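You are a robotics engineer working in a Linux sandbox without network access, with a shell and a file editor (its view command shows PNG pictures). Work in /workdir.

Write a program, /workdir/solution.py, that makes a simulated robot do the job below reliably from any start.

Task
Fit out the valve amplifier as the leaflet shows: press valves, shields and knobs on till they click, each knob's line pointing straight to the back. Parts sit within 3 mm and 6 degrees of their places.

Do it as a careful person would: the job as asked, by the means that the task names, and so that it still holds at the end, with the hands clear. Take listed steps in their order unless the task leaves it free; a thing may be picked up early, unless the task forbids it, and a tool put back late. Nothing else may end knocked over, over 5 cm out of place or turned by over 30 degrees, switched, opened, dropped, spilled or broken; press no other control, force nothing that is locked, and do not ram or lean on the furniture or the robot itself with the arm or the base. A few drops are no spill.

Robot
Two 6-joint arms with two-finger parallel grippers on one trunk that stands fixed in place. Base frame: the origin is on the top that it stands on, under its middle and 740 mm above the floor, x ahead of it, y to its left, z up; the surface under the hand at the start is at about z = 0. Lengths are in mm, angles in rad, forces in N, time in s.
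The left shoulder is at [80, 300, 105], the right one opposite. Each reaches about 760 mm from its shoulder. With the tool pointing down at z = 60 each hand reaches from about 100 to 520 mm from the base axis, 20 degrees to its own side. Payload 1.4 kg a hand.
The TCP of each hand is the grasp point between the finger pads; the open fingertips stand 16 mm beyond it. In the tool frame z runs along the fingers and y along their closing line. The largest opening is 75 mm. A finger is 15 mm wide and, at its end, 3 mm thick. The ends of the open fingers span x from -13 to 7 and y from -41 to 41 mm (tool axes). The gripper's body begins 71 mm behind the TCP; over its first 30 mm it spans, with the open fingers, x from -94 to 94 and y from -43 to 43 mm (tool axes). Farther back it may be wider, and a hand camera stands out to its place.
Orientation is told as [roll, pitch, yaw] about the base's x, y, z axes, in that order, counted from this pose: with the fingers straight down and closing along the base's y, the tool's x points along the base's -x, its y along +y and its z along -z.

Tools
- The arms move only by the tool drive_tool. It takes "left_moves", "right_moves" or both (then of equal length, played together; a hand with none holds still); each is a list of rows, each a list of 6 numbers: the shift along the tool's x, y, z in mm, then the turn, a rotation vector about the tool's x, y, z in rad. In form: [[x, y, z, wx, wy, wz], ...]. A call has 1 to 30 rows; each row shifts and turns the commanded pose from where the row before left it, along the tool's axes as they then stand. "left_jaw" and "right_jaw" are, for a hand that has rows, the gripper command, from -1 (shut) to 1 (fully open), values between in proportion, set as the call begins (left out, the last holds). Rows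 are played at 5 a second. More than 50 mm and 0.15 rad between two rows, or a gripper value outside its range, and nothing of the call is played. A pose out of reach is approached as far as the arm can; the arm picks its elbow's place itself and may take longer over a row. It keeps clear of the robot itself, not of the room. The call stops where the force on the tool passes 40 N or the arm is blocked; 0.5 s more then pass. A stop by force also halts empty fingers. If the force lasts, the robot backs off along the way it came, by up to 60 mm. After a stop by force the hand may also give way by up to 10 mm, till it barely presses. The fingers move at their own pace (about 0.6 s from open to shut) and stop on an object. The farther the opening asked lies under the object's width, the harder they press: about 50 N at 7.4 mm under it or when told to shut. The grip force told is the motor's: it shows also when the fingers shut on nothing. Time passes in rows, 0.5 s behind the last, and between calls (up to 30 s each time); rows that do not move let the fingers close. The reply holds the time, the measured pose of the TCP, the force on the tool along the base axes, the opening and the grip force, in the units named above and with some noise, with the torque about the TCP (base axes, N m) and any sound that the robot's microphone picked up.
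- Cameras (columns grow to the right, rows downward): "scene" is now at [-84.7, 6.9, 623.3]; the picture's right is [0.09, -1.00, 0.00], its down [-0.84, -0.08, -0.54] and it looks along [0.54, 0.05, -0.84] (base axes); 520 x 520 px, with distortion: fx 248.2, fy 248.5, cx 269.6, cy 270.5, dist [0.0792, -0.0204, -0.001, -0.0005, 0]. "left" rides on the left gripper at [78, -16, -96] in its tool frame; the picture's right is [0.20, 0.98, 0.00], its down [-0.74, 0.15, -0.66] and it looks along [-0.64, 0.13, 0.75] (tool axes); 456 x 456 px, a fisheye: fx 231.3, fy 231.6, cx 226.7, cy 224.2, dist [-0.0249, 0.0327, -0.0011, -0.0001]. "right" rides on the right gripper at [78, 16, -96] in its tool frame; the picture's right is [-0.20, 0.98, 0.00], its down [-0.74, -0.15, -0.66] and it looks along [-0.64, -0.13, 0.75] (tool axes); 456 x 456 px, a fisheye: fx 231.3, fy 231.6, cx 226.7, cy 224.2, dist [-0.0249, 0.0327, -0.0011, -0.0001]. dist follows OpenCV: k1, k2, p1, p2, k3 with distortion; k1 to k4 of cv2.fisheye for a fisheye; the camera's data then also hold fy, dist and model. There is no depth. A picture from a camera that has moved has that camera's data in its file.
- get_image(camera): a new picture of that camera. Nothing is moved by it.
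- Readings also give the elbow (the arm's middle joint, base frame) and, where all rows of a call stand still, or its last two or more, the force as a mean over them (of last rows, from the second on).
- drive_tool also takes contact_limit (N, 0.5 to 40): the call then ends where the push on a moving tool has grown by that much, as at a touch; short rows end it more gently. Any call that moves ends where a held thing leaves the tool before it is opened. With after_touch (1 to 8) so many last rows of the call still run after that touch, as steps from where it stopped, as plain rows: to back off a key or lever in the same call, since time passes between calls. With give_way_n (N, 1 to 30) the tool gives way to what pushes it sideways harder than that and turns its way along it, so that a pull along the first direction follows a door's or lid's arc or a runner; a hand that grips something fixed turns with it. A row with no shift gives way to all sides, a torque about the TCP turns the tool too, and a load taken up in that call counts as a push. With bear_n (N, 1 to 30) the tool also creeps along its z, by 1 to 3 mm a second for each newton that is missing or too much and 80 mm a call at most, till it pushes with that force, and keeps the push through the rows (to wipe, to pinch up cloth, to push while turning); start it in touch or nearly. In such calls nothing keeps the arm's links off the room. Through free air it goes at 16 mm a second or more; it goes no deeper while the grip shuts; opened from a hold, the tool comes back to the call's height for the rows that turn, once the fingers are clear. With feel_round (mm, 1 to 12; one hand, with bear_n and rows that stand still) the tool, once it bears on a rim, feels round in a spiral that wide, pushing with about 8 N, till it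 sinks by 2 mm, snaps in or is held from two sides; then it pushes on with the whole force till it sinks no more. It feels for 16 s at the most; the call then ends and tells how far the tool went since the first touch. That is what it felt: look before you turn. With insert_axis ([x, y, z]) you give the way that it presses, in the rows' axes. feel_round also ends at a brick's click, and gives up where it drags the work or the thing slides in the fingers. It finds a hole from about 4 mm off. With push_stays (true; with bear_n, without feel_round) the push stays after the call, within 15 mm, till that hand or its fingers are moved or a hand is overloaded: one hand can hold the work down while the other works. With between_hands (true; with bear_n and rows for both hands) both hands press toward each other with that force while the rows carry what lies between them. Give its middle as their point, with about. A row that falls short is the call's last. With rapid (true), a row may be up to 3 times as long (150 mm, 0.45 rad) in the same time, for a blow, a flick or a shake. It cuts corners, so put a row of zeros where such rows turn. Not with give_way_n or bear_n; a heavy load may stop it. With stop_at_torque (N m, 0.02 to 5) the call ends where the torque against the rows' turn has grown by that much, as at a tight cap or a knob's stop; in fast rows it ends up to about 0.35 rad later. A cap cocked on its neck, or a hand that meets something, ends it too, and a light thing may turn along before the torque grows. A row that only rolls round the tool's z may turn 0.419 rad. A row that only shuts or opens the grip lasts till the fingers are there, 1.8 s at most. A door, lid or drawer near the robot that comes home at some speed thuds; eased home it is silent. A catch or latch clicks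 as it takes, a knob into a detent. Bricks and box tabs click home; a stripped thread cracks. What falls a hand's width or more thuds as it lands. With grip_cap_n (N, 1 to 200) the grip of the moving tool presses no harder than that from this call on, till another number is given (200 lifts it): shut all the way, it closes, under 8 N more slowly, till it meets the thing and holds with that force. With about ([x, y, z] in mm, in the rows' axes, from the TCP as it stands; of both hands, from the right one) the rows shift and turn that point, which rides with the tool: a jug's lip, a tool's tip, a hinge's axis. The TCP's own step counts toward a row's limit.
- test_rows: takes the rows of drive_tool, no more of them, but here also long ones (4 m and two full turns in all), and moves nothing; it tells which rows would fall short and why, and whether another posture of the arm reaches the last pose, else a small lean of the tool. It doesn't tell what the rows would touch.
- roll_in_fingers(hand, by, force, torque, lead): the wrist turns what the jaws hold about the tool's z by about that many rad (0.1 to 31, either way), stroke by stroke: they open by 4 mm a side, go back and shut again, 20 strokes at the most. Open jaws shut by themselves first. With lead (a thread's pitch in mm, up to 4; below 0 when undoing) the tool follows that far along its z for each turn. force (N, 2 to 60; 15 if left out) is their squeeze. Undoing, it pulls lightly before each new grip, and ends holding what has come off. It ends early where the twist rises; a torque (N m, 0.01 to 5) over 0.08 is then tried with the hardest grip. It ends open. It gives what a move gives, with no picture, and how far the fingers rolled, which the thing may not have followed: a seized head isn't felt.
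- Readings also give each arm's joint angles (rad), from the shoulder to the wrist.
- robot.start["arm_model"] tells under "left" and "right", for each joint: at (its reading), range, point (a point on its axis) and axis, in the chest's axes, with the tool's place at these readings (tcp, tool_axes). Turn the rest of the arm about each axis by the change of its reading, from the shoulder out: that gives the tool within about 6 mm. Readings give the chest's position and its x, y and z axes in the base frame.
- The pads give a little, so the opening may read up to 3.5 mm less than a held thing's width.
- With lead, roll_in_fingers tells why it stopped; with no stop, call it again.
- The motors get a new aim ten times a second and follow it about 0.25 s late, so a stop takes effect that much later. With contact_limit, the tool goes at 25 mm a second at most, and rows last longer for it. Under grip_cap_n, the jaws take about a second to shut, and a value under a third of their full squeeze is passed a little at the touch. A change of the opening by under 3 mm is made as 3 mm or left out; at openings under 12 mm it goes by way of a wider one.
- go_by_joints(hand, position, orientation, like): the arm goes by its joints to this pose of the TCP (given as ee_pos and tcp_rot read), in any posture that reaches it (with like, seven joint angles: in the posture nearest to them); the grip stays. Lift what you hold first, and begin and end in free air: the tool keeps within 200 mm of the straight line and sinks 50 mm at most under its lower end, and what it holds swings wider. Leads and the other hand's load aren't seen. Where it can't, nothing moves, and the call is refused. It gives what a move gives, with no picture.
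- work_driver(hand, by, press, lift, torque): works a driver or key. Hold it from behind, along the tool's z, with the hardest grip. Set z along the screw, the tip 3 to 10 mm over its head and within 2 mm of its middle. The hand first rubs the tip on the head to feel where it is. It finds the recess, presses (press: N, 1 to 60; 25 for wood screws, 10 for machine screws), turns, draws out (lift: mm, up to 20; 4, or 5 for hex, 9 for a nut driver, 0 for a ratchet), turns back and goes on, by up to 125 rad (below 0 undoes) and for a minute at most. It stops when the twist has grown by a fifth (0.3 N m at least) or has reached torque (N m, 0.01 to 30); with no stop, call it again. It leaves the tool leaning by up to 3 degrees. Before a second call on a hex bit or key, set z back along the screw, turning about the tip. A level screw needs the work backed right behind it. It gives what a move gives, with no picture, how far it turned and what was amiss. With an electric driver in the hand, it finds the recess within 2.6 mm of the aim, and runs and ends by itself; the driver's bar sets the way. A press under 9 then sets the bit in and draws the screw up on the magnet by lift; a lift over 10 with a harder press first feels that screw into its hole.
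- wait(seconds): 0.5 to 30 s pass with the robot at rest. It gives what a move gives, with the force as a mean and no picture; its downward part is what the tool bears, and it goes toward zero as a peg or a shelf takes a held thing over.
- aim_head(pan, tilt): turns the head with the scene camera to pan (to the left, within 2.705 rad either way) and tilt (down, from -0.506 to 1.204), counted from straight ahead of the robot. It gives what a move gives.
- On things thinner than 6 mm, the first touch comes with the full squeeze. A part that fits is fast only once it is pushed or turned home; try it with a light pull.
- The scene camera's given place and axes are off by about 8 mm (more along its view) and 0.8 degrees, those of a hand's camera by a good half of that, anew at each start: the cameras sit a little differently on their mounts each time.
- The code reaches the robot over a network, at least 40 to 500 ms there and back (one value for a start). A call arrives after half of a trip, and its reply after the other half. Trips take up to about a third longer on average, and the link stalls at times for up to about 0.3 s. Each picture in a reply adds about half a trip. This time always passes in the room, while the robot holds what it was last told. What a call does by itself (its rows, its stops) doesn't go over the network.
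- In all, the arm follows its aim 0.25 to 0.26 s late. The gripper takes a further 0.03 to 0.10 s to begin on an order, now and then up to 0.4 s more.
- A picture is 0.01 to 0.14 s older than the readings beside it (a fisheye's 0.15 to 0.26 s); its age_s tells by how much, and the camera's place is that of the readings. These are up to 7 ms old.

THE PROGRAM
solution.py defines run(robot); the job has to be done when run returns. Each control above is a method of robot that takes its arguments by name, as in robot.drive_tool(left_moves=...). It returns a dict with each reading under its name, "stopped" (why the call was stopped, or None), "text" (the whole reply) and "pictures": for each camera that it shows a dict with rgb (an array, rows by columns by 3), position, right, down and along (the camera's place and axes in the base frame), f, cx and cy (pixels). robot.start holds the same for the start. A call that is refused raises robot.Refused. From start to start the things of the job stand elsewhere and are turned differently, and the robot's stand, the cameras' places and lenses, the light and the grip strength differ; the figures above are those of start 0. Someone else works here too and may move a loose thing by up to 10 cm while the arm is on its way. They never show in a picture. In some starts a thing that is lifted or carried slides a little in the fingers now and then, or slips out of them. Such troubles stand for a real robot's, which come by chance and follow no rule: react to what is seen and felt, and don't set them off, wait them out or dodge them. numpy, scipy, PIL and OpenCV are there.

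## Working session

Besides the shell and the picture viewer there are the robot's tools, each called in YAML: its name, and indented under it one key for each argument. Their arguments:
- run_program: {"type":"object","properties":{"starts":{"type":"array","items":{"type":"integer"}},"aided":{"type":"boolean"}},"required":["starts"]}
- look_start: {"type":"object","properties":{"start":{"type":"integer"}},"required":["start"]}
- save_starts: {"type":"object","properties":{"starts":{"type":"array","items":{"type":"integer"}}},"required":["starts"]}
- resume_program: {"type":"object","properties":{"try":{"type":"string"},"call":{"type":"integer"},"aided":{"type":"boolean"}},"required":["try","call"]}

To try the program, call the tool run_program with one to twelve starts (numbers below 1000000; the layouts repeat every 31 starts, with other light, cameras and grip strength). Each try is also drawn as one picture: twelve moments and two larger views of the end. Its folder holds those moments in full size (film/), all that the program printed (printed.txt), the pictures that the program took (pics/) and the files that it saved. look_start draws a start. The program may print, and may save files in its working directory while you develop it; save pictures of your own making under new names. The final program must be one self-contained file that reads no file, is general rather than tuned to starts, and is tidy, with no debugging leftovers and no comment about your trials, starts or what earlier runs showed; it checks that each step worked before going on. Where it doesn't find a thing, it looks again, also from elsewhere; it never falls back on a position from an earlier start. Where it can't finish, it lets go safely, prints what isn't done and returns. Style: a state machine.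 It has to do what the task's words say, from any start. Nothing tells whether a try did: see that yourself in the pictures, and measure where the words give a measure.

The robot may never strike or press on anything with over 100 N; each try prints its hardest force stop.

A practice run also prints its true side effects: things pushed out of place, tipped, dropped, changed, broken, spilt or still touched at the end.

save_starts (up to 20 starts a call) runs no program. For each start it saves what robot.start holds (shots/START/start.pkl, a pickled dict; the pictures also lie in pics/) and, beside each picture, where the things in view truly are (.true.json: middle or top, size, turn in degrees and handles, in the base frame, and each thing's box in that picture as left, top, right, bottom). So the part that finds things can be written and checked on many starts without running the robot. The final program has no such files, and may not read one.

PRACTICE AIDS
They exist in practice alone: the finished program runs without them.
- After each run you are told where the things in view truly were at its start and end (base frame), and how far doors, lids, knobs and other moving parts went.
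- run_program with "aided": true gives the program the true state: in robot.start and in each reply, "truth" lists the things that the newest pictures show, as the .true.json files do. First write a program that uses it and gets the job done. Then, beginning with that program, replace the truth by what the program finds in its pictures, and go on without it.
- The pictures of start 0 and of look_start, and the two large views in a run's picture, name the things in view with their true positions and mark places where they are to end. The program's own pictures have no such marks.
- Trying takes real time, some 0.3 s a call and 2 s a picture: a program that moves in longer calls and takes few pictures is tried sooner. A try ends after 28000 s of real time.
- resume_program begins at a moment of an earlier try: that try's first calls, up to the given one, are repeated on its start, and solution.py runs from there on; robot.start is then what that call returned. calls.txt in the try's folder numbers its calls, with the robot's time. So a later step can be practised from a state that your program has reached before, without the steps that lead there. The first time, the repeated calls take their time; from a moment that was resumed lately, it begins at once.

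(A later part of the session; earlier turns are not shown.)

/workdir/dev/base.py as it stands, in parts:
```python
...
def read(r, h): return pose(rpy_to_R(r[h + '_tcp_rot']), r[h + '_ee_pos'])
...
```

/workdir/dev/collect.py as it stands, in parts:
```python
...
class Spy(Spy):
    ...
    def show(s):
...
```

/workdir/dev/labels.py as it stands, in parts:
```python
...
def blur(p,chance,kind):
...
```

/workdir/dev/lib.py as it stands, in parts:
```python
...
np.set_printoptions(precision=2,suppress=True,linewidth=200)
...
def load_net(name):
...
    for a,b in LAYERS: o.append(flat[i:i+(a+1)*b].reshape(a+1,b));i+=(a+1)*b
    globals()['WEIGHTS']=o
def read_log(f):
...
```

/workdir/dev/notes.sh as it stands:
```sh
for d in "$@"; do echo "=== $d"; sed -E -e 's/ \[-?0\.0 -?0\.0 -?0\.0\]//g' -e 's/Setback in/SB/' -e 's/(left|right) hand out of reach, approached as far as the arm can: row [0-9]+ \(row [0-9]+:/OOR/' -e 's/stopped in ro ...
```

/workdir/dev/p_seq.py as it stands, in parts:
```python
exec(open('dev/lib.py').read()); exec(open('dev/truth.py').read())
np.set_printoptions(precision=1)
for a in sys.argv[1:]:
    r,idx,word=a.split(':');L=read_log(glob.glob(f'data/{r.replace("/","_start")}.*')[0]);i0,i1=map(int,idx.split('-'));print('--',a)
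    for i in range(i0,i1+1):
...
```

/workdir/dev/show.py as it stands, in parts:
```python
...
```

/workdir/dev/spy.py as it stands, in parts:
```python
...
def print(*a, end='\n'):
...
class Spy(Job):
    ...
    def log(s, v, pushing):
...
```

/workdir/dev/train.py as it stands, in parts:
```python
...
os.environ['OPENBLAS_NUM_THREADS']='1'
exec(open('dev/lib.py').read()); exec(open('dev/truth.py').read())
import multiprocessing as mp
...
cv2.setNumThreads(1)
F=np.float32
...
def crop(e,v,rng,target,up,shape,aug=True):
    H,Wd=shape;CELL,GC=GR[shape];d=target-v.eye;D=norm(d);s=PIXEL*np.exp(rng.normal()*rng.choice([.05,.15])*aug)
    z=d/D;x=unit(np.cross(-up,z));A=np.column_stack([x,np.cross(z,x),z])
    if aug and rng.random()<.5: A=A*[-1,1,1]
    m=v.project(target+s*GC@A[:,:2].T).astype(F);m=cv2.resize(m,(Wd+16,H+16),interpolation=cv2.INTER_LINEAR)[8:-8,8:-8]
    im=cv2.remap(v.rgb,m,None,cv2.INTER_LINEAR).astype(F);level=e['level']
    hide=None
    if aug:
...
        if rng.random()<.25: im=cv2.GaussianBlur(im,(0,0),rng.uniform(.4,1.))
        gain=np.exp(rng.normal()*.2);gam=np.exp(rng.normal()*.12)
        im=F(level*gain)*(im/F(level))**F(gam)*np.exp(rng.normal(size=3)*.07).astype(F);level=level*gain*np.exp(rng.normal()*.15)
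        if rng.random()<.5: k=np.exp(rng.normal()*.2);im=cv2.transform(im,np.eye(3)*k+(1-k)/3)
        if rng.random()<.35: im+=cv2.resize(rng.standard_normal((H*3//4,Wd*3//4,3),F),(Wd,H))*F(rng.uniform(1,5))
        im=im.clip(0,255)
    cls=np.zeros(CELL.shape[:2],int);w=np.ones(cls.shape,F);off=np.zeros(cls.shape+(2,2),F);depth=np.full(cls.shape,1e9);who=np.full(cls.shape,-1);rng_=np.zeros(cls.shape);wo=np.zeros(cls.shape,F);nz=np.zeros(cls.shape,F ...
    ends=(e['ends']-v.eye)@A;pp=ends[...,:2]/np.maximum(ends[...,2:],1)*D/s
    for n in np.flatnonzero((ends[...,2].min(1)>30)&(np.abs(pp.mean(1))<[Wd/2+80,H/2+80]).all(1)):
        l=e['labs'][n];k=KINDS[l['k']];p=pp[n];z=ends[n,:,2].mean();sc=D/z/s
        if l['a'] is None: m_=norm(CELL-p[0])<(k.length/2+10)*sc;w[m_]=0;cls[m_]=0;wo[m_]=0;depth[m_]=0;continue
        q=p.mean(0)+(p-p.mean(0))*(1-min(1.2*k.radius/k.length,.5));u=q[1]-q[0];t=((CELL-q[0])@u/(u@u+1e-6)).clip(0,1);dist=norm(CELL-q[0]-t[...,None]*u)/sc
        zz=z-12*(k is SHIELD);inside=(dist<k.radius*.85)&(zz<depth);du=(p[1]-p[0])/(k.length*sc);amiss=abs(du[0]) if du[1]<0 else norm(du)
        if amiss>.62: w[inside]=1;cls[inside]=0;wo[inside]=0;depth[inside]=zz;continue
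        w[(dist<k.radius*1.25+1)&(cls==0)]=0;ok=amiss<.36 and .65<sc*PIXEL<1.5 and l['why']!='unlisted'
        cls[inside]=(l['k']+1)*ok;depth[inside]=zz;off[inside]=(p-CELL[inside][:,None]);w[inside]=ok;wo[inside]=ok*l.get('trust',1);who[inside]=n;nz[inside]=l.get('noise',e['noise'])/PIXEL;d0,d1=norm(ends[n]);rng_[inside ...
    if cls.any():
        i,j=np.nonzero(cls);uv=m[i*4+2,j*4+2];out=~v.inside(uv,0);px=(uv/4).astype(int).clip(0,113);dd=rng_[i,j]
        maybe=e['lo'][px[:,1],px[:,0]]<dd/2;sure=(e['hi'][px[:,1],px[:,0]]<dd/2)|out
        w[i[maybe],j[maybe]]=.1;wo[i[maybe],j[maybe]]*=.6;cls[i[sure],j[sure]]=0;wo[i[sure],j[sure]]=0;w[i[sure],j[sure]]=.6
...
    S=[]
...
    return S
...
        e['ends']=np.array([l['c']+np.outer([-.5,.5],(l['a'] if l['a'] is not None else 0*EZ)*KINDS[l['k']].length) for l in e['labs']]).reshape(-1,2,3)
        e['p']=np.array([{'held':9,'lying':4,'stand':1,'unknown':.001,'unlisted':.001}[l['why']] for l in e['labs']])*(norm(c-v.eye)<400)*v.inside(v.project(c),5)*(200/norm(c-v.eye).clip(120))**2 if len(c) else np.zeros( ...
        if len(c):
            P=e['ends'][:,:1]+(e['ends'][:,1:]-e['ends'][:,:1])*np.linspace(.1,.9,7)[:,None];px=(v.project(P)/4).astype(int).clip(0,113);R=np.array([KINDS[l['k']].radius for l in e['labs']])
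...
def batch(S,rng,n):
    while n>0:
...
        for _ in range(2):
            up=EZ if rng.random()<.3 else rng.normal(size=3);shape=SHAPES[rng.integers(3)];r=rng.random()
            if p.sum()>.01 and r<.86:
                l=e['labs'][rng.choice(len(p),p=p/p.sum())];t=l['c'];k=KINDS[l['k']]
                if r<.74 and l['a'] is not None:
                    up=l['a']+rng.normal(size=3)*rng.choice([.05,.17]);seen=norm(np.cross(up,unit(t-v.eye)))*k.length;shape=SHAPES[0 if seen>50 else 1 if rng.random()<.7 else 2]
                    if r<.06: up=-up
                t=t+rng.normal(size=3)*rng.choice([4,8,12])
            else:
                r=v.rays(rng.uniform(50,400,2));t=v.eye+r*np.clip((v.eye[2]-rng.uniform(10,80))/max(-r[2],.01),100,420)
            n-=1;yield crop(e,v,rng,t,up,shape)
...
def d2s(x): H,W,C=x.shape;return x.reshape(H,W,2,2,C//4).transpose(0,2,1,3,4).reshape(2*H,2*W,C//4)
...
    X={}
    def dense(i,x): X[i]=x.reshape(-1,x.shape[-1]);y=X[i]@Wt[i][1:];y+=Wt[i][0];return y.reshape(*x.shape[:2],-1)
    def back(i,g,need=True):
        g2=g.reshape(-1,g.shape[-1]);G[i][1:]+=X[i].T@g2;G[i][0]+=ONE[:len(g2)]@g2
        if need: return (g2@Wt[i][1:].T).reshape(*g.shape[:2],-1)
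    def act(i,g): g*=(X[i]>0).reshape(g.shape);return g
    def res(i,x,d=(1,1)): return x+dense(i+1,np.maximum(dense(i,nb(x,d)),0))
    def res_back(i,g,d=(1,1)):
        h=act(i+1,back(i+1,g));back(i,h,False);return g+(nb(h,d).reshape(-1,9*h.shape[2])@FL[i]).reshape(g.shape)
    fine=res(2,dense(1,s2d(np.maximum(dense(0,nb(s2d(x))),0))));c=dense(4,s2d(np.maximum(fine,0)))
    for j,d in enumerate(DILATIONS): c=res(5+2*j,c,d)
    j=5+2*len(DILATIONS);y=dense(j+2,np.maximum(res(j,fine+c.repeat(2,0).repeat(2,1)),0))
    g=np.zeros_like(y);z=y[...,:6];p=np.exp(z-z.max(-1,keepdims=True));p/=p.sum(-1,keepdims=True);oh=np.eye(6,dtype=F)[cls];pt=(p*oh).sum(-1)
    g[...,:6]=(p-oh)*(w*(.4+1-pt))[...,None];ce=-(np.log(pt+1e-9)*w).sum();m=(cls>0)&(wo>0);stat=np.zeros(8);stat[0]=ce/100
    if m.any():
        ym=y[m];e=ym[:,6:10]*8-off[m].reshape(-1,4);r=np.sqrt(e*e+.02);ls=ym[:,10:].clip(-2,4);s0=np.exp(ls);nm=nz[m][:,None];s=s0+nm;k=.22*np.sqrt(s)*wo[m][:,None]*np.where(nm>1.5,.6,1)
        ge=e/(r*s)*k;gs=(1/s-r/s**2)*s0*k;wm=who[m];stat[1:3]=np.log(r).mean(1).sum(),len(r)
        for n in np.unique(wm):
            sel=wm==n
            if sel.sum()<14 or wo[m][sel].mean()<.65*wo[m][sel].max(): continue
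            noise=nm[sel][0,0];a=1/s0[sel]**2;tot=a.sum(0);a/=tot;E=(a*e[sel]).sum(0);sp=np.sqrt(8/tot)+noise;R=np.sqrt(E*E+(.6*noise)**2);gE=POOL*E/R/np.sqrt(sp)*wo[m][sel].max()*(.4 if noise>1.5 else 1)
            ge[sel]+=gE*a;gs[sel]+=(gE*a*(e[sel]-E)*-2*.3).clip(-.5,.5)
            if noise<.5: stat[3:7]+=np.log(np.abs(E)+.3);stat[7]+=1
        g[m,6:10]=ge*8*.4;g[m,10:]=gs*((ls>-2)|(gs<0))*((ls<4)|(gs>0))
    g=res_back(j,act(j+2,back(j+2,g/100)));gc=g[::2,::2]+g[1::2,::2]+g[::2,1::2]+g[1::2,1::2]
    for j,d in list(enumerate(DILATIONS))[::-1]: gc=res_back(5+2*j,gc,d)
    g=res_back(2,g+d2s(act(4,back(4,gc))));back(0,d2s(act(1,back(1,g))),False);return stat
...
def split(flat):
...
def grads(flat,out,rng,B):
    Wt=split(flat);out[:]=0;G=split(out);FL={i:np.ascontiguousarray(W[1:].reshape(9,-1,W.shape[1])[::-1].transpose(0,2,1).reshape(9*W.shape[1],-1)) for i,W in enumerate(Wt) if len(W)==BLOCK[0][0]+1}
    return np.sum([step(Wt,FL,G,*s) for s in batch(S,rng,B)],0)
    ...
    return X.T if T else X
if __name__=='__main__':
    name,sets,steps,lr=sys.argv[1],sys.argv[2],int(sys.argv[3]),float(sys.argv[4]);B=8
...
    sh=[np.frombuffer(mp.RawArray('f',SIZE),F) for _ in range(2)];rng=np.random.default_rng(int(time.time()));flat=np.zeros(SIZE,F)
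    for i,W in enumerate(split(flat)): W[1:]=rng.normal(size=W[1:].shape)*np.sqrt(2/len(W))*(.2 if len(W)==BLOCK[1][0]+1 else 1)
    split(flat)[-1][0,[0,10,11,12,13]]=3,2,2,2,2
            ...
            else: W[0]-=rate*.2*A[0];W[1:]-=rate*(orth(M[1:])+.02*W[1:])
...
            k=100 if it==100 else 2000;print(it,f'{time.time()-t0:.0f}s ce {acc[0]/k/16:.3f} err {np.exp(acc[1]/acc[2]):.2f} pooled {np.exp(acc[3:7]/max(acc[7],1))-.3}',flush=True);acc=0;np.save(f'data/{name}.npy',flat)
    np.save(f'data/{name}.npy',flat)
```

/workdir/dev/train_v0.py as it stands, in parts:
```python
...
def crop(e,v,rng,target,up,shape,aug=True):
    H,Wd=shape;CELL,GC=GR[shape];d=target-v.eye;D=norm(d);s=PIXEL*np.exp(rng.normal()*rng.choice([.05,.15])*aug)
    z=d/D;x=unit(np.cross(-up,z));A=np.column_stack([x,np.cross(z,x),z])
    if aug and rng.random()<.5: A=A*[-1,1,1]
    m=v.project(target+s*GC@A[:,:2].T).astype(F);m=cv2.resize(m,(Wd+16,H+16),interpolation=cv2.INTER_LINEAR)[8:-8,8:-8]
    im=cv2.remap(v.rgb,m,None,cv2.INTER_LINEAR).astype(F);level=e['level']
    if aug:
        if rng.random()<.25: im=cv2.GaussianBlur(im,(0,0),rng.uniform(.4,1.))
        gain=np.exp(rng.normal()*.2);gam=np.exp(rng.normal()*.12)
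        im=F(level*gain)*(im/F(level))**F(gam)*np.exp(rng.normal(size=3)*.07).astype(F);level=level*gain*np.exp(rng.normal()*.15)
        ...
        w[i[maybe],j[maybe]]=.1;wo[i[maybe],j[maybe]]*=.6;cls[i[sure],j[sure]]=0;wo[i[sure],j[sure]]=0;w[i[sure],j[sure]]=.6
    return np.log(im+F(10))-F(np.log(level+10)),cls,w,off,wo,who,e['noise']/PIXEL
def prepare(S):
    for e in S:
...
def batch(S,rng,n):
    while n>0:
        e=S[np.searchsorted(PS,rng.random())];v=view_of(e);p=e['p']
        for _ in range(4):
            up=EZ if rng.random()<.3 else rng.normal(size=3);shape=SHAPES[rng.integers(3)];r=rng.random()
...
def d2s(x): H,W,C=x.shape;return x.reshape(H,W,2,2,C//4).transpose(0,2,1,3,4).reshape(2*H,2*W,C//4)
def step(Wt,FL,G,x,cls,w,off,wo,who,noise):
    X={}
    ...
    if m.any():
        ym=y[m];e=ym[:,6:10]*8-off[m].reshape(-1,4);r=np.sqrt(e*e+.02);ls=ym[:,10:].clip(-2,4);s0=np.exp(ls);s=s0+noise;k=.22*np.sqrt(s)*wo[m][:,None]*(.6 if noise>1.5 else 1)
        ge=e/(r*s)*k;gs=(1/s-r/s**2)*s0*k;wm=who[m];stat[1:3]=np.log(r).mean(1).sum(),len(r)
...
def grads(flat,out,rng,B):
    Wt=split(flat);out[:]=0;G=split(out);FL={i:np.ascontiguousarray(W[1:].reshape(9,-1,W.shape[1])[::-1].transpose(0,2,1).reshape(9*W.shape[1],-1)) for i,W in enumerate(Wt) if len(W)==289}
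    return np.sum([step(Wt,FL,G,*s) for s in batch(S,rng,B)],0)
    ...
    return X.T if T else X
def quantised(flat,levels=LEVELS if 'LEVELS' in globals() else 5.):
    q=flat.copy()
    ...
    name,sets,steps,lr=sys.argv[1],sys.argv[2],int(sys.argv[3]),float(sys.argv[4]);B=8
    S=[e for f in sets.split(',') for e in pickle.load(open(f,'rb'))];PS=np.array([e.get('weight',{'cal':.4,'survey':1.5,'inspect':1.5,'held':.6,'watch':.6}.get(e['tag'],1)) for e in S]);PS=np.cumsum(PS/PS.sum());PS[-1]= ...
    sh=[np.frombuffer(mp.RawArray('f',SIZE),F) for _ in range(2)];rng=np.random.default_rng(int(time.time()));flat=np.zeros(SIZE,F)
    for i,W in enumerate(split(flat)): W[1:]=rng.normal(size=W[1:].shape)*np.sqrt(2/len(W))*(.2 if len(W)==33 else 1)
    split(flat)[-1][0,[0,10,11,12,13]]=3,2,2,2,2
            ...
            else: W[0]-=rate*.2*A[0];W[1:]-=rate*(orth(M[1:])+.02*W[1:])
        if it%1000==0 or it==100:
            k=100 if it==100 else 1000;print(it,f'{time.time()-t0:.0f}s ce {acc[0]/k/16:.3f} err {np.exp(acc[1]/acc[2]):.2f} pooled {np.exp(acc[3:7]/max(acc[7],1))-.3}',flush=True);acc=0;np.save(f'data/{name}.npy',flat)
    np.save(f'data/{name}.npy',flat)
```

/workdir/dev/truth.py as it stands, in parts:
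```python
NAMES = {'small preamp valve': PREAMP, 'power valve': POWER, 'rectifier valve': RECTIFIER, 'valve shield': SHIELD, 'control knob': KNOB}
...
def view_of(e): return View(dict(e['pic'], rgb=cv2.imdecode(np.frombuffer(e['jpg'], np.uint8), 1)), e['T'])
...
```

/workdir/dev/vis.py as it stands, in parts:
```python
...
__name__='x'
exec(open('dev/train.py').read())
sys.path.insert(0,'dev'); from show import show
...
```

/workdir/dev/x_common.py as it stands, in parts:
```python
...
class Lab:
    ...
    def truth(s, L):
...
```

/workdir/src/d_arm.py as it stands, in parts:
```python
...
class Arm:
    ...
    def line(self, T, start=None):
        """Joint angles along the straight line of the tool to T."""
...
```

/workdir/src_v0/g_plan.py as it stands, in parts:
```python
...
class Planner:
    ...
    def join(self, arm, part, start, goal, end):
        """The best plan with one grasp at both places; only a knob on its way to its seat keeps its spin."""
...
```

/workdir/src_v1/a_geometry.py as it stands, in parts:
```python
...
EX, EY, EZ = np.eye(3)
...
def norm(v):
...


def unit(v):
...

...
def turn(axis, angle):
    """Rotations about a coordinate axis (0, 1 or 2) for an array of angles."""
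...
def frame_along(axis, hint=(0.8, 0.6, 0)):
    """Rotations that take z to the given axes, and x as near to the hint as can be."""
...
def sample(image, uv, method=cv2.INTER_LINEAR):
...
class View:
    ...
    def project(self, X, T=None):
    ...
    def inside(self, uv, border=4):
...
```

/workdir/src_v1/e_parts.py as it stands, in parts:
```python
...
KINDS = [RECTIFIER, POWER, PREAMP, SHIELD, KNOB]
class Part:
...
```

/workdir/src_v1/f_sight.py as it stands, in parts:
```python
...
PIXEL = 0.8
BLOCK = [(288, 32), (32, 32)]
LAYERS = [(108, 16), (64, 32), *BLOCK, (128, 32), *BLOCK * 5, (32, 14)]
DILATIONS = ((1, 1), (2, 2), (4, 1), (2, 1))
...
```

```bash
cd /workdir && cp dev/train.py dev/train_v0.py && python3 - <<'E'
s=open('dev/train.py').read()
def rep(a,b,n=1):
    global s
    assert s.count(a)>=1,a
    s=s.replace(a,b)
rep("import multiprocessing as mp\n","import multiprocessing as mp\nshape_net('wide')\n")
# per-cell noise, occluders
rep("wo=np.zeros(cls.shape,F)\n","wo=np.zeros(cls.shape,F);nz=np.zeros(cls.shape,F)\n")
rep("who[inside]=n;","who[inside]=n;nz[inside]=l.get('noise',e['noise'])/PIXEL;")
rep("        if rng.random()<.25: im=cv2.GaussianBlur","""        if rng.random()<.22:
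            hide=np.zeros((H,Wd),'u1');c0=rng.uniform(-1,1,2)*[Wd/2,H/2]+[Wd/2,H/2];a=rng.uniform(0,6.3);u=np.array([np.cos(a),np.sin(a)]);n_=u[::-1]*[1,-1];b=rng.uniform(3,10)
            cv2.fillConvexPoly(hide,np.array([c0+b*n_,c0-b*n_,c0+90*u-rng.uniform(10,40)*n_,c0+90*u+rng.uniform(10,40)*n_]).astype(np.int32),1);mask=cv2.blur(hide.astype(F),(3,3))[...,None]
            y0,x0=rng.integers(90,240,2);other=v.rgb[y0:y0+H,x0:x0+Wd].astype(F) if rng.random()<.4 else F(level*rng.uniform(.35,.8))+rng.standard_normal((H,Wd,1),F)*F(2)
            im=im+mask*(other-im);hide=hide[2::4,2::4]>0
        if rng.random()<.25: im=cv2.GaussianBlur""")
rep("    if aug:\n        if rng.random()<.22","    hide=None\n    if aug:\n        if rng.random()<.22")
rep("    return np.log(im+F(10))-F(np.log(level+10)),cls,w,off,wo,who,e['noise']/PIXEL","    if hide is not None: w[hide&(cls>0)]=.3;cls[hide]=0;wo[hide]=0\n    return np.log(im+F(10))-F(np.log(level+10)),cls,w,off,wo,who,nz")
a=s.index("def prepare(S)");b=s.index("def batch(")
s=s[:a]+'''def load_sets(patterns):
    S=[]
    for f in sorted(x for a in patterns.split(',') for x in glob.glob(f'sets/{a}.idx')):
        fd=os.open(f[:-3]+'bin',os.O_RDONLY)
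        for e in pickle.load(open(f,'rb')): e['fd']=fd;S.append(e)
    return S
K3=np.ones((3,3),'u1')
def opened(e):
    at,a,b=e['at'];raw=os.pread(e['fd'],a+b,at);v=view_of(dict(e,jpg=raw[:a]));depth=cv2.imdecode(np.frombuffer(raw[a:],'u1'),0)
    if 'p' not in e:
        e['level']=np.exp(v.level)-10;c=np.array([l['c'] for l in e['labs']]).reshape(-1,3)
        e['ends']=np.array([l['c']+np.outer([-.5,.5],(l['a'] if l['a'] is not None else 0*EZ)*KINDS[l['k']].length) for l in e['labs']]).reshape(-1,2,3)
        e['p']=np.array([{'held':9,'lying':4,'stand':1,'unknown':.001,'unlisted':.001}[l['why']] for l in e['labs']])*(norm(c-v.eye)<400)*v.inside(v.project(c),5)*(200/norm(c-v.eye).clip(120))**2 if len(c) else np.zeros(0)
        if len(c):
            P=e['ends'][:,:1]+(e['ends'][:,1:]-e['ends'][:,:1])*np.linspace(.1,.9,7)[:,None];px=(v.project(P)/4).astype(int).clip(0,113);R=np.array([KINDS[l['k']].radius for l in e['labs']])
            e['vis']=(depth[px[...,1],px[...,0]]>(norm(P-v.eye)-R[:,None])/2).mean(1);e['p']*=.05+e['vis']
    return dict(e,lo=cv2.erode(depth,K3),hi=cv2.dilate(depth,K3)),v
'''+s[b:]
rep("e=S[np.searchsorted(PS,rng.random())];v=view_of(e);p=e['p']\n        for _ in range(4):","e,v=opened(S[np.searchsorted(PS,rng.random())]);p=e['p']\n        for _ in range(2):")
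rep("s=s0+noise;k=.22*np.sqrt(s)*wo[m][:,None]*(.6 if noise>1.5 else 1)","nm=nz[m][:,None];s=s0+nm;k=.22*np.sqrt(s)*wo[m][:,None]*np.where(nm>1.5,.6,1)")
rep("def step(Wt,FL,G,x,cls,w,off,wo,who,noise):","def step(Wt,FL,G,x,cls,w,off,wo,who,nz):")
rep("            a=1/s0[sel]**2;","            noise=nm[sel][0,0];a=1/s0[sel]**2;")
rep("if len(W)==289}","if len(W)==BLOCK[0][0]+1}")
a=s.index("def quantised");b=s.index("if __name__")
s=s[:a]+s[b:]
rep("S=[e for f in sets.split(',') for e in pickle.load(open(f,'rb'))];PS=np.array([e.get('weight',{'cal':.4,'survey':1.5,'inspect':1.5,'held':.6,'watch':.6}.get(e['tag'],1)) for e in S]);PS=np.cumsum(PS/PS.sum());PS[-1]=1;prepare(S)","S=load_sets(sets);PS=np.array([e['weight']*{'cal':.4,'survey':1.1,'inspect':1.3,'align':1.6,'press':1.6}.get(e['tag'],1) for e in S]);print(len(S),PS.sum());PS=np.cumsum(PS/PS.sum());PS[-1]=1")
rep("(.2 if len(W)==33 else 1)","(.2 if len(W)==BLOCK[1][0]+1 else 1)")
rep("if it%1000==0 or it==100:\n            k=100 if it==100 else 1000;","if it%2000==0 or it==100:\n            k=100 if it==100 else 2000;")
open('dev/train.py','w').write(s)
s=open('dev/lib.py').read()
s=s.replace("def load_net(name):\n    flat=np.load(f'/workdir/data/{name}.npy');o=[];i=0\n","""def shape_net(which):
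    w,first,D=(48,24,((1,1),(2,2),(4,1),(1,2),(2,1),(1,1))) if which=='wide' else (32,16,((1,1),(2,2),(4,1),(2,1)))
    B=[(9*w,w),(w,w)];globals().update(BLOCK=B,DILATIONS=D,LAYERS=[(108,first),(4*first,w),*B,(4*w,w),*B*(len(D)+1),(w,14)])
def load_net(name):
    flat=np.load(f'/workdir/data/{name}.npy');o=[];i=0;shape_net('wide' if len(flat)>1e5 else 'narrow')
""")
open('dev/lib.py','w').write(s)
E
timeout 300 python3 dev/train.py tmp '*' 100 0.004
```

```text
10884 7070.936194579361
100 7s ce 3.048 err 12.55 pooled [ 3.05 24.87  3.44 30.94]
```

```bash
cd /workdir && (nohup nice -n 19 python3 dev/train.py net1 '*' 90000 0.004 > data/net1.log 2>&1 &) ; cat > dev/v_lab.py <<'E'
import sys
argv=sys.argv;sys.argv=['x'];__name__='x'
exec(open('dev/train.py').read());sys.path.insert(0,'dev');from show import show
S=load_sets(argv[1]);rng=np.random.default_rng(int(argv[2]));items=[]
for i in rng.permutation(len(S)):
    e=S[i];l=next((l for l in e['labs'] if l['why']=='held'),None)
    if l is None or rng.random()>e['weight'] or e['own']!=(len(items)<12): continue
    e,v=opened(e);k=KINDS[l['k']];A=frame_along(unit(l['c']-v.eye),l['a']);u,w=np.meshgrid(np.arange(-30,30,.45),np.arange(55,-55,-.45))
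    I=(255*(sample(v.rgb,v.project(l['c']+w[...,None]*A[:,0]+u[...,None]*A[:,1]),cv2.INTER_CUBIC)/255)**.7).astype('u1')
    for s in(-.5,.5):
        P=l['c']+s*k.length*l['a']+k.radius*(frame_along(l['a'])@turn(2,np.arange(0,6.3,.35))@EX).clip(-9,9)*np.r_[0,np.ones(17)][:,None];x=(P-v.eye)@A;x=x[:,:2]/x[:,2:]*norm(l['c']-v.eye)
        for a,b in x: cv2.circle(I,(int((b+30)/.45+.5),int((55-a)/.45+.5)),1,(0,255,0) if s<0 else(255,0,255),-1)
    items.append((f"{e['run'][-3:]} {e['i']} {l['noise']:.1f}",I))
    if len(items)==36: break
show(items,'/tmp/a.png',cols=12)
E
python3 dev/v_lab.py '02*' 0
```

```text
(no output)
```

View /tmp/a.png

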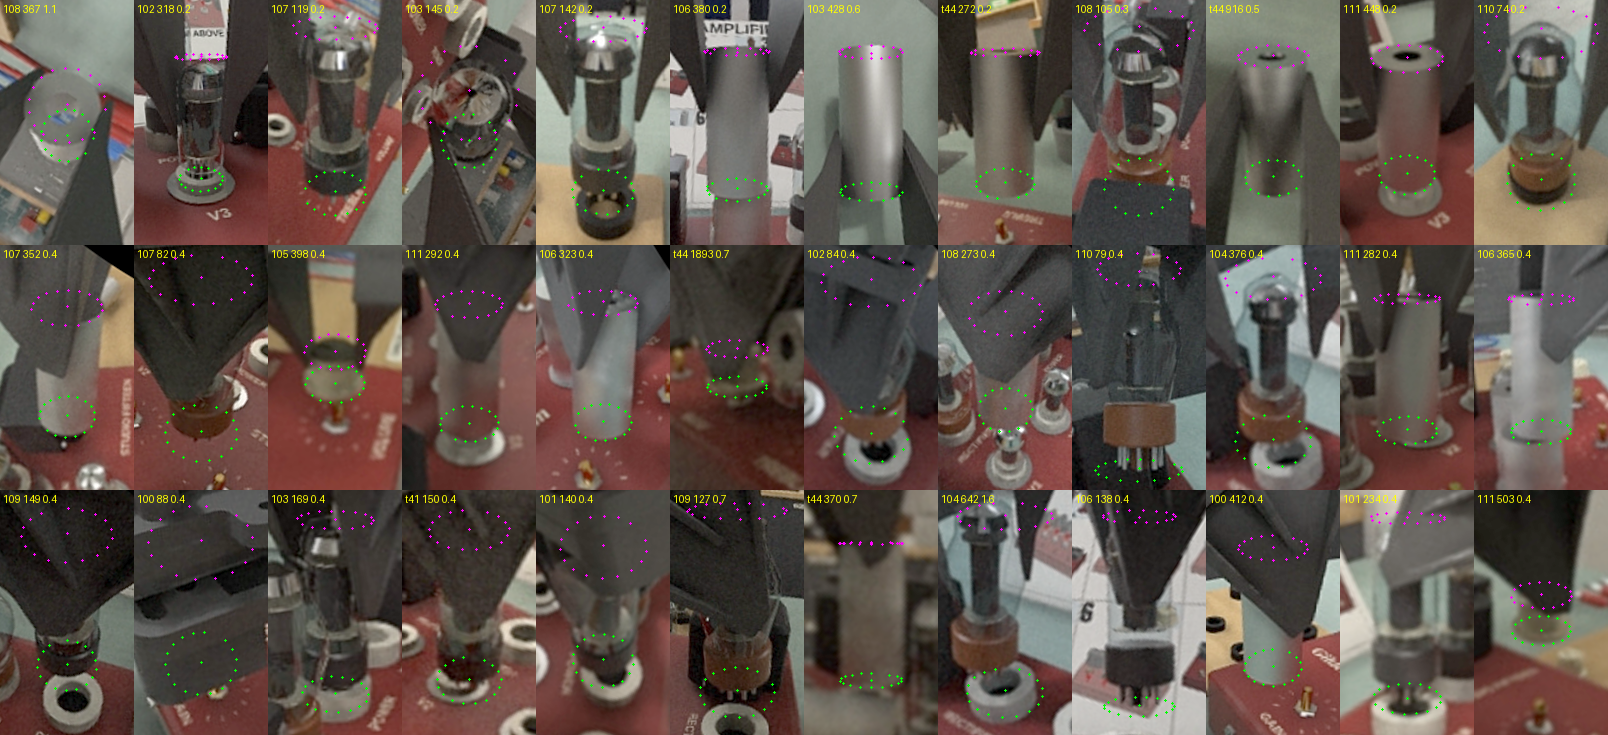

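```bash
cd /workdir && cat runs/022_start*/notes.txt | tr '\n' ' ' | sed 's/#\([0-9]*\) \(rectif\|power\|preamp\|shield\|knob\)/\n\2/g' | python3 -c "
import sys,re,collections
D=collections.defaultdict(list)
for l in sys.stdin:
    m=re.search(r' ([lr])(\d+)@(-?\d+) seat',l);s=re.search(r'SNAP (\d+)',l)
    if m and s: D[l.split()[0]].append((int(s[1]),int(m[3])))
for k,v in D.items(): print(k,len(v),' '.join(f'{a}@{b}' for a,b in sorted(v)))
"; W=330 bash dev/notes.sh runs/022_start107 | tail -32
```

```text
rectif 10 20@38 21@52 22@15 22@15 22@15 22@15 22@15 22@15 22@15 22@30
power 20 19@23 20@60 22@7 22@15 22@15 22@15 22@15 22@15 22@15 22@15 22@15 22@15 22@15 22@23 22@23 22@30 22@38 25@15 25@15 25@23
preamp 29 16@0 16@15 16@15 16@15 16@15 16@15 16@23 16@23 16@23 16@23 16@30 16@30 16@30 16@52 16@52 16@52 16@52 16@60 16@60 19@15 19@15 19@15 19@15 19@15 19@15 19@23 19@23 19@52 20@38
shield 19 17@7 20@7 20@15 20@15 20@15 20@15 20@15 20@15 20@23 20@23 20@23 20@23 20@30 20@30 20@30 20@38 24@15 31@15 31@15
knob 12 14@23 17@0 17@7 17@7 17@7 17@7 17@15 17@23 20@-7 20@-7 20@7 20@23
SURVEY t=1862 found 10 lacking [0, 0, 0, 0, 0] []
#245 preamp [-28, 295, 39] t0/0 l9@23 seat | al f4. SNAP 16 => t0/1
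#273 preamp [-28, 233, 39] t0/0 l7@15 seat | al f4.1 SNAP 16 => t0/1
#301 preamp [-20, 419, 10] t91/91 l18@52 seatSB pick: moved
#307 preamp [-15, 411, 10] t91/91 l20@52 seat | al f6. RETRY | al f4.6 SNAP 19 => [-1.0 0.0 0.0] t0/1
#343 shield [42, -233, 40] t0/0 r8@15 seatSB pick: the fingers closed to 0 mm on the shield
#347 shield [42, -233, 40] t0/0 r8@15 seat HEARD(pop align #369) | al [-0.4 -0.1 -0.1] t2/2 RETRY | al SNAP 24 => t0/0
#393 shield [36, -284, 23] t90/90 r31@90 rest90SB pick: moved
#399 shield [61, -341, 23] t90/90 r22@60 rest0SB pick: the fingers closed to 0 mm on the shield
#405 shield [64, -341, 23] t90/90 r22@60 rest0SB pick: moved
#410 shield [40, -284, 23] t90/90 r31@68 seatSB pick: the fingers closed to 0 mm on the shield
the shield is gone from its place
#416 shield [64, -341, 23] [25.0 -62.0 0.0] t90/90
SURVEY t=3263 found 6 lacking [0, 0, 0, 0, 0] [('shield', array([  40., -284.,   23.]), '[1.0 -5.0 0.0] t90/90'), ('knob', array([ -30., -226.,   18.]), '[-1.0 -6.0 0.0] t0/0 y-2'), ('knob', array([ -30., -272.,   18.]), '[-2.0 -6.0 0.0] t0/0 y-2'), ('knob', array([ -31., -343.,   18.]), '[-3.0 -3.0 0.0] t0/0 y-2')]the shield is
#418 shield [369, -249, 14] t90/90
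SURVEY t=3283 found 6 lacking [0, 0, 0, 0, 0] [('shield', array([  40., -284.,   23.]), '[1.0 -5.0 0.0] t90/90'), ('knob', array([ -30., -226.,   18.]), '[-1.0 -6.0 0.0] t0/0 y-2'), ('knob', array([ -30., -272.,   18.]), '[-2.0 -6.0 0.0] t0/0 y-2'), ('knob', array([ -31., -343.,   18.]), '[-3.0 -3.0 0.0] t0/0 y-2')]
#421 shield [369, -249, 14] t90/90SB make_plan: no grasp reaches the shield
the shield is gone from its place
#421 shield [369, -249, 14] t90/90
SURVEY t=3322 found 6 lacking [0, 0, 0, 0, 0] [('shield', array([  40., -284.,   23.]), '[1.0 -5.0 0.0] t90/90'), ('knob', array([ -30., -226.,   18.]), '[-1.0 -6.0 0.0] t0/0 y-2'), ('knob', array([ -30., -272.,   18.]), '[-2.0 -6.0 0.0] t0/0 y-2'), ('knob', array([ -31., -343.,   18.]), '[-3.0 -3.0 0.0] t0/0 y-2')]the shield is
#423 shield [369, -249, 14] t90/90
SURVEY t=3341 found 6 lacking [0, 0, 0, 0, 0] [('shield', array([  40., -284.,   23.]), '[1.0 -5.0 0.0] t90/90'), ('knob', array([ -30., -226.,   18.]), '[-1.0 -6.0 0.0] t0/0 y-2'), ('knob', array([ -30., -272.,   18.]), '[-2.0 -6.0 0.0] t0/0 y-2'), ('knob', array([ -31., -343.,   18.]), '[-3.0 -3.0 0.0] t0/0 y-2')]the shield is
#425 shield [369, -249, 14] t90/90
SURVEY t=3362 found 6 lacking [0, 0, 0, 0, 0] [('shield', array([  40., -284.,   23.]), '[1.0 -5.0 0.0] t90/90'), ('knob', array([ -30., -226.,   18.]), '[-1.0 -6.0 0.0] t0/0 y-2'), ('knob', array([ -30., -272.,   18.]), '[-2.0 -6.0 0.0] t0/0 y-2'), ('knob', array([ -31., -343.,   18.]), '[-3.0 -3.0 0.0] t0/0 y-2')]the shield is
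#427 shield [369, -249, 14] t90/90
SURVEY t=3384 found 6 lacking [0, 0, 0, 0, 0] [('shield', array([  40., -284.,   23.]), '[1.0 -5.0 0.0] t90/90'), ('knob', array([ -30., -226.,   18.]), '[-1.0 -6.0 0.0] t0/0 y-2'), ('knob', array([ -30., -272.,   18.]), '[-2.0 -6.0 0.0] t0/0 y-2'), ('knob', array([ -31., -343.,   18.]), '[-3.0 -3.0 0.0] t0/0 y-2')]
#432 shield [369, -249, 14] t90/90SB make_plan: no grasp reaches the shield
#433 shield [369, -249, 14] t90/90SB make_plan: no grasp reaches the shield
#437 shield [39, -279, 23] t90/90 r15@52 rest0SB pick: moved
#443 shield [38, -272, 23] t90/90 r21@60 seat (shift 5 show)
ENOUGH fitted 7
calls 1310 pictures 451 minutes 43 cpu 322
```

```bash
cd /workdir && cat > dev/v_seq.py <<'E'
exec(open('dev/lib.py').read()); exec(open('dev/truth.py').read())
sys.path.insert(0,'dev')
from show import show
items=[]
for a in sys.argv[1:]:
    r,idx=a.split(':');L=read_log(glob.glob(f'data/{r.replace("/","_start")}.*')[0])
    for i in map(int,idx.split(',')):
        e=L[i];v=view_of(e);I=np.ascontiguousarray((255*(v.rgb/255)**.75).astype('u1'))
        for t in e['truth']:
            if t['name'] in NAMES: cv2.circle(I,tuple(v.project(t['centre']-e['amp']).round().astype(int).tolist()),2,(0,255,0),-1)
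        if e['held']:
            k=next(k for k in KINDS if k.name==e['held'][0]);P=v.project(Part(k,e['held'][3]@e['held'][1]).ends).round().astype(int).tolist();cv2.line(I,tuple(P[0]),tuple(P[1]),(255,0,255),1)
        items.append((f"{r} {i} {e['tag']} {e['cam'][0]} p{e['patches']} w{e['opening']:.0f}",I))
show(items,'/tmp/a.png',cols=min(len(items),4) if len(items)<13 else 5,scale=.8 if len(items)<13 else .65)
E
python3 dev/p_seq.py 022/107:340-349:shield 022/107:396-412:shield; python3 dev/v_seq.py 022/107:342,343,344,345,348,349,399,400
```

```text
-- 022/107:340-349:shield
340 release r 2583 p 24 w 74.8 q [0.25, -0.35, 0.45, 0.91, 0.77, 0.29] tcp [-21.3 -70.4 197.7] (array([  42., -233.,   40.]), 0, 'in tool', array([ -26. , -233.7,   -5.5]), 'ytilt', np.float64(45.8))
341 inspect r 2605 p 0 w 74.8 q [-0.15, -0.03, 0.29, 0.96, 0.15, 0.5] tcp [  87.2 -249.9  125.4] (array([  42., -233.,   40.]), 0, 'in tool', array([ 60.3, -36.4,  68.3]), 'ytilt', np.float64(14.7))
342 inspect r 2612 p 12 w 74.8 q [0.01, 0.04, 0.28, 1.14, 0.36, -1.3] tcp [  68.2 -230.4  102.5] (array([  42., -233.,   40.]), 0, 'in tool', array([30.4, 21.1, 56.9]), 'ytilt', np.float64(2.8))
343 pick r 2623 p 4 w 40.7 q [0.09, -0.22, 0.42, 0.97, 0.01, 0.0] tcp [  41.2 -225.3  130.1] (array([  42., -233.,   40.]), 0, 'in tool', array([30.5, -7.8, 84.8]), 'ytilt', np.float64(0.1))
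344 pick r 2627 p 0 w 40.7 q [0.1, -0.13, 0.53, 0.77, 0.01, 0.0] tcp [  57.9 -219.5   81.8] (array([  42., -233.,   40.]), 0, 'in tool', array([ 29.3, -13. ,  34. ]), 'ytilt', np.float64(0.1))
345 inspect r 2650 p 0 w 41.4 q [0.21, -0.08, 0.25, 1.02, -0.2, 0.11] tcp [  72.7 -217.6  144.7] (array([  42., -233.,   40.]), 0, 'in tool', array([66. ,  1. , 88.2]), 'ytilt', np.float64(-9.4))
346 inspect r 2657 p 11 w 41.4 q [0.09, 0.22, 0.05, 1.32, 0.2, -1.33] tcp [  86.5 -234.5  110.3] (array([  42., -233.,   40.]), 0, 'in tool', array([18.5, 35.5, 72.9]), 'ytilt', np.float64(6.5))
347 pick r 2666 p 20 w 41.4 q [0.02, -0.14, 0.45, 1.01, 0.25, -0.91] tcp [  39.6 -239.3  101. ] (array([  42., -233.,   40.]), 0, 'in tool', array([11. ,  2.5, 60.3]), 'ytilt', np.float64(-0.3))
348 pick r 2669 p 11 w 41.4 q [0.08, -0.08, 0.57, 0.81, 0.23, -0.85] tcp [  48.9 -226.2   57.3] (array([  42., -233.,   40.]), 0, 'in tool', array([14. ,  1.1, 13.9]), 'ytilt', np.float64(-0.6))
349 lift r 2678 p 11 w 26.5 q [0.11, -0.08, 0.55, 0.87, 0.13, -0.83] tcp [  42.8 -234.1   62.7] (array([  43., -234.,   40.]), 2, 'in tool', array([ 4.1,  1. , 22.3]), 'ytilt', np.float64(-2.9))
-- 022/107:396-412:shield
396 inspect r 3065 p 0 w 41.4 q [-0.14, 0.45, -0.0, 1.37, 0.19, -1.87] tcp [ 102.5 -306.7   52. ] (array([  67., -339.,   23.]), 90, 'in tool', array([36.1, 30.2, 30.4]), 'ytilt', np.float64(14.3))
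397 inspect r 3071 p 0 w 41.4 q [-0.67, 0.18, 0.41, 0.93, 0.91, -1.46] tcp [  80.6 -350.7   62.7] (array([  67., -339.,   23.]), 90, 'in tool', array([32.8, 12.1, 26. ]), 'ytilt', np.float64(8.1))
398 inspect r 3078 p 0 w 41.4 q [-0.63, -0.37, 0.94, 0.37, 0.63, -0.16] tcp [  36.2 -316.7   64.3] (array([  37., -288.,   23.]), 90, 'in tool', array([35.7,  7.9, 34.6]), 'ytilt', np.float64(25.3))
399 pick r 3091 p 0 w 41.4 q [0.27, 0.34, 0.25, 1.32, -0.43, -1.66] tcp [  76.9 -287.1   79. ] (array([  37., -288.,   23.]), 90, 'in tool', array([-38.3,  14. ,  55.2]), 'ytilt', np.float64(22.6))
400 pick r 3096 p 3 w 41.4 q [0.2, 0.35, 0.42, 1.11, -0.45, -1.73] tcp [  66.7 -309.7   34.9] (array([  60., -341.,   23.]), 90, 'in tool', array([17.8,  9.4, 27.5]), 'ytilt', np.float64(23.2))
401 inspect r 3115 p 3 w 40.7 q [0.18, 0.02, 0.34, 1.3, -0.13, -1.52] tcp [  34.4 -271.7  109.9] (array([  37., -288.,   23.]), 90, 'in tool', array([  1.2, -11.4,  87.7]), 'ytilt', np.float64(6.5))
402 inspect r 3123 p 0 w 40.7 q [0.13, 0.05, 0.45, 1.05, -0.72, 0.73] tcp [  35.2 -305.9   86.3] (array([  37., -288.,   23.]), 90, 'in tool', array([35.5, 43.5, 34.4]), 'ytilt', np.float64(-30.0))
403 inspect r 3128 p 0 w 40.7 q [-0.37, 0.24, 0.27, 1.15, -0.18, 1.6] tcp [  66.2 -346.7   48.6] (array([  60., -341.,   23.]), 90, 'in tool', array([ 8.1, -4.9, 25.3]), 'ytilt', np.float64(-7.0))
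404 inspect r 3138 p 0 w 40.7 q [-0.81, 0.34, 0.36, 0.9, 0.83, -0.59] tcp [  57.4 -375.3   38.3] (array([  64., -341.,   23.]), 90, 'in tool', array([12.4, 16. , 32.4]), 'ytilt', np.float64(41.7))
405 pick r 3158 p 0 w 40.7 q [0.27, 0.29, 0.31, 1.26, -0.49, -1.68] tcp [  76.4 -294.2   81.3] (array([  40., -284.,   23.]), 90, 'in tool', array([-50.2,   8.7,  47.3]), 'ytilt', np.float64(21.0))
406 inspect r 3165 p 7 w 40.7 q [0.21, 0.03, 0.32, 1.25, -0.1, -1.19] tcp [  36.8 -257.   108.8] (array([  40., -284.,   23.]), 90, 'in tool', array([ 11.9, -10.3,  88.6]), 'ytilt', np.float64(0.7))
407 inspect r 3175 p 0 w 40.7 q [-0.13, 0.2, 0.23, 1.19, -0.39, 1.31] tcp [  68.3 -312.    73.1] (array([  40., -284.,   23.]), 90, 'in tool', array([ 47.7, -17.7,  38.8]), 'ytilt', np.float64(-10.1))
408 inspect r 3180 p 0 w 40.7 q [0.28, -0.58, 0.82, 0.8, -0.6, 0.93] tcp [   8.8 -256.3  107.7] (array([  40., -284.,   23.]), 90, 'in tool', array([29. , -3.5, 89.8]), 'ytilt', np.float64(5.5))
409 inspect r 3187 p 3 w 40.7 q [0.09, -0.69, 1.07, 0.4, -0.17, -0.56] tcp [  19.2 -280.8   69.8] (array([  40., -284.,   23.]), 90, 'in tool', array([11.9, 11.9, 48.5]), 'ytilt', np.float64(-26.7))
410 pick r 3198 p 11 w 40.7 q [0.08, 0.51, -0.09, 1.49, -0.07, -0.88] tcp [  69.8 -272.2   80.5] (array([  40., -284.,   23.]), 90, 'in tool', array([ 6. ,  3. , 65.5]), 'ytilt', np.float64(12.1))
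411 pick r 3203 p 6 w 40.7 q [0.08, 0.5, 0.14, 1.31, -0.08, -0.87] tcp [  44.  -276.7   36.3] (array([  40., -284.,   23.]), 90, 'in tool', array([ 2.9, -4.6, 14.7]), 'ytilt', np.float64(12.9))
412 inspect r 3221 p 0 w 41.3 q [-0.08, 0.38, -0.06, 1.21, -0.29, -0.49] tcp [ 106.1 -343.2  101.6] (array([  40., -284.,   23.]), 90, 'in tool', array([31.7, 97.9, 58.8]), 'ytilt', np.float64(-16.3))
```

View /tmp/a.png

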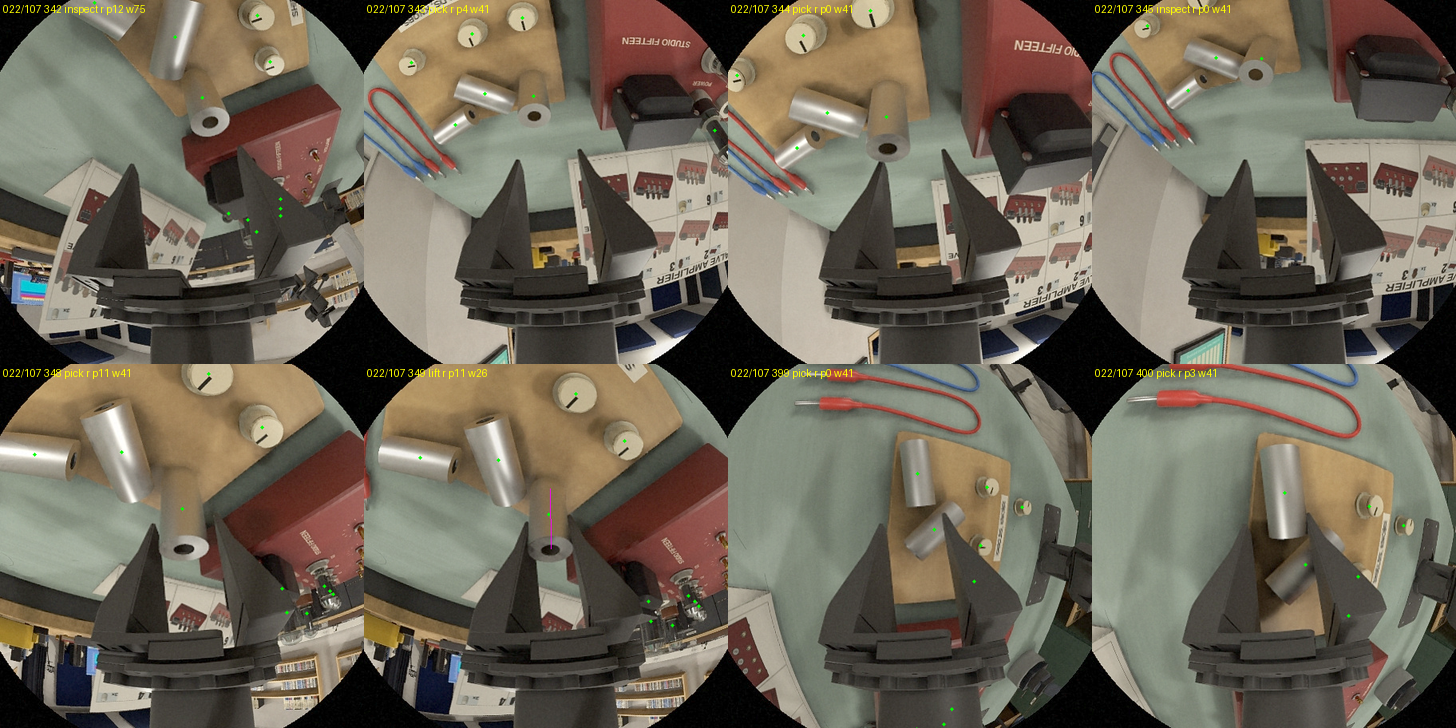

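```bash
cd /workdir && grep -h '!!' runs/022_start107/notes.txt | cut -c1-330; echo; cat runs/022_start*/notes.txt | grep '!!' | sed -E 's/.*\| //; s/[0-9.]+/N/g; s/left|right/S/g' | cut -c1-170 | sort | uniq -c | sort -rn | head -14; grep -l "commanded pose" runs/*/printed.txt runs/*/notes.txt 2>/dev/null | head -3; sed -n 1,12p runs/022_start107/calls.txt | cut -c1-200
```

```text
  !! align t=923.2 #125 left q [-0.98, 0.62, -0.54, 1.12, 0.04, 0.06] F [-4.0, 5.6, 2.0] f 22 | stopped in row 7 (left hand): the force on the tool passed its limit at 49 N (the readings are from after the stop); 
  !! recover t=954.6 #129 left q [-0.97, 0.89, -3.0, 1.46, 0.05, 0.06] F [-4.0, 6.0, -2.4] f 22 | stopped in row 3 (left hand): the force on the tool passed its limit at 40 N (the readings are from after the stop); 
  !! recover t=956.7 #129 left q [-0.97, 0.67, -0.65, 1.2, 0.05, 0.06] F [-3.7, 6.9, -2.8] f 22 | stopped in row 7 (left hand): the force on the tool passed its limit at 45 N (the readings are from after the stop); 

      8 stopped in row N (S hand): the force on the tool passed its limit at N N (the readings are from after the stop); 
      7 stopped in row N (S hand): the arm was blocked; 
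      7 S hand out of reach, approached as far as the arm can: row N (row N: the arm would meet the robot's body; short by N mm and N rad)
      7 S hand out of reach, approached as far as the arm can: row N (row N: the arm would meet the other arm; short by N mm and N rad)
      2 heard: snap / stopped in row N (S hand): the force on the tool passed its limit at N N (the readings are from after the stop); 
      1 the S forearm leant on something, up to N N / stopped in row N (S hand): the force on the tool passed its limit at N N (the readings are from after the stop); the command
      1 stopped in row N (S hand): the held thing S the tool; 
      1 stopped in row N (S hand): the arm was blocked (hand on something outside); 
      1 S hand out of reach, approached as far as the arm can: row N (row N: the arm can't take that pose from this posture; short by N mm and N rad)
      1 S hand out of reach, approached as far as the arm can: row N (row N: joint N at its end (N is at the shoulder); short by N mm and N rad)
runs/005_start0/printed.txt
runs/009_start22/printed.txt
runs/010_start22/printed.txt
1 0.2 s test_rows
2 4.6 s drive_tool
3 5.0 s test_rows
4 9.2 s drive_tool
5 9.7 s test_rows
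6 15.6 s drive_tool
7 16.0 s get_image
8 16.8 s test_rows
9 23.3 s drive_tool
10 25.0 s drive_tool
11 25.3 s get_image
12 26.4 s test_rows
```

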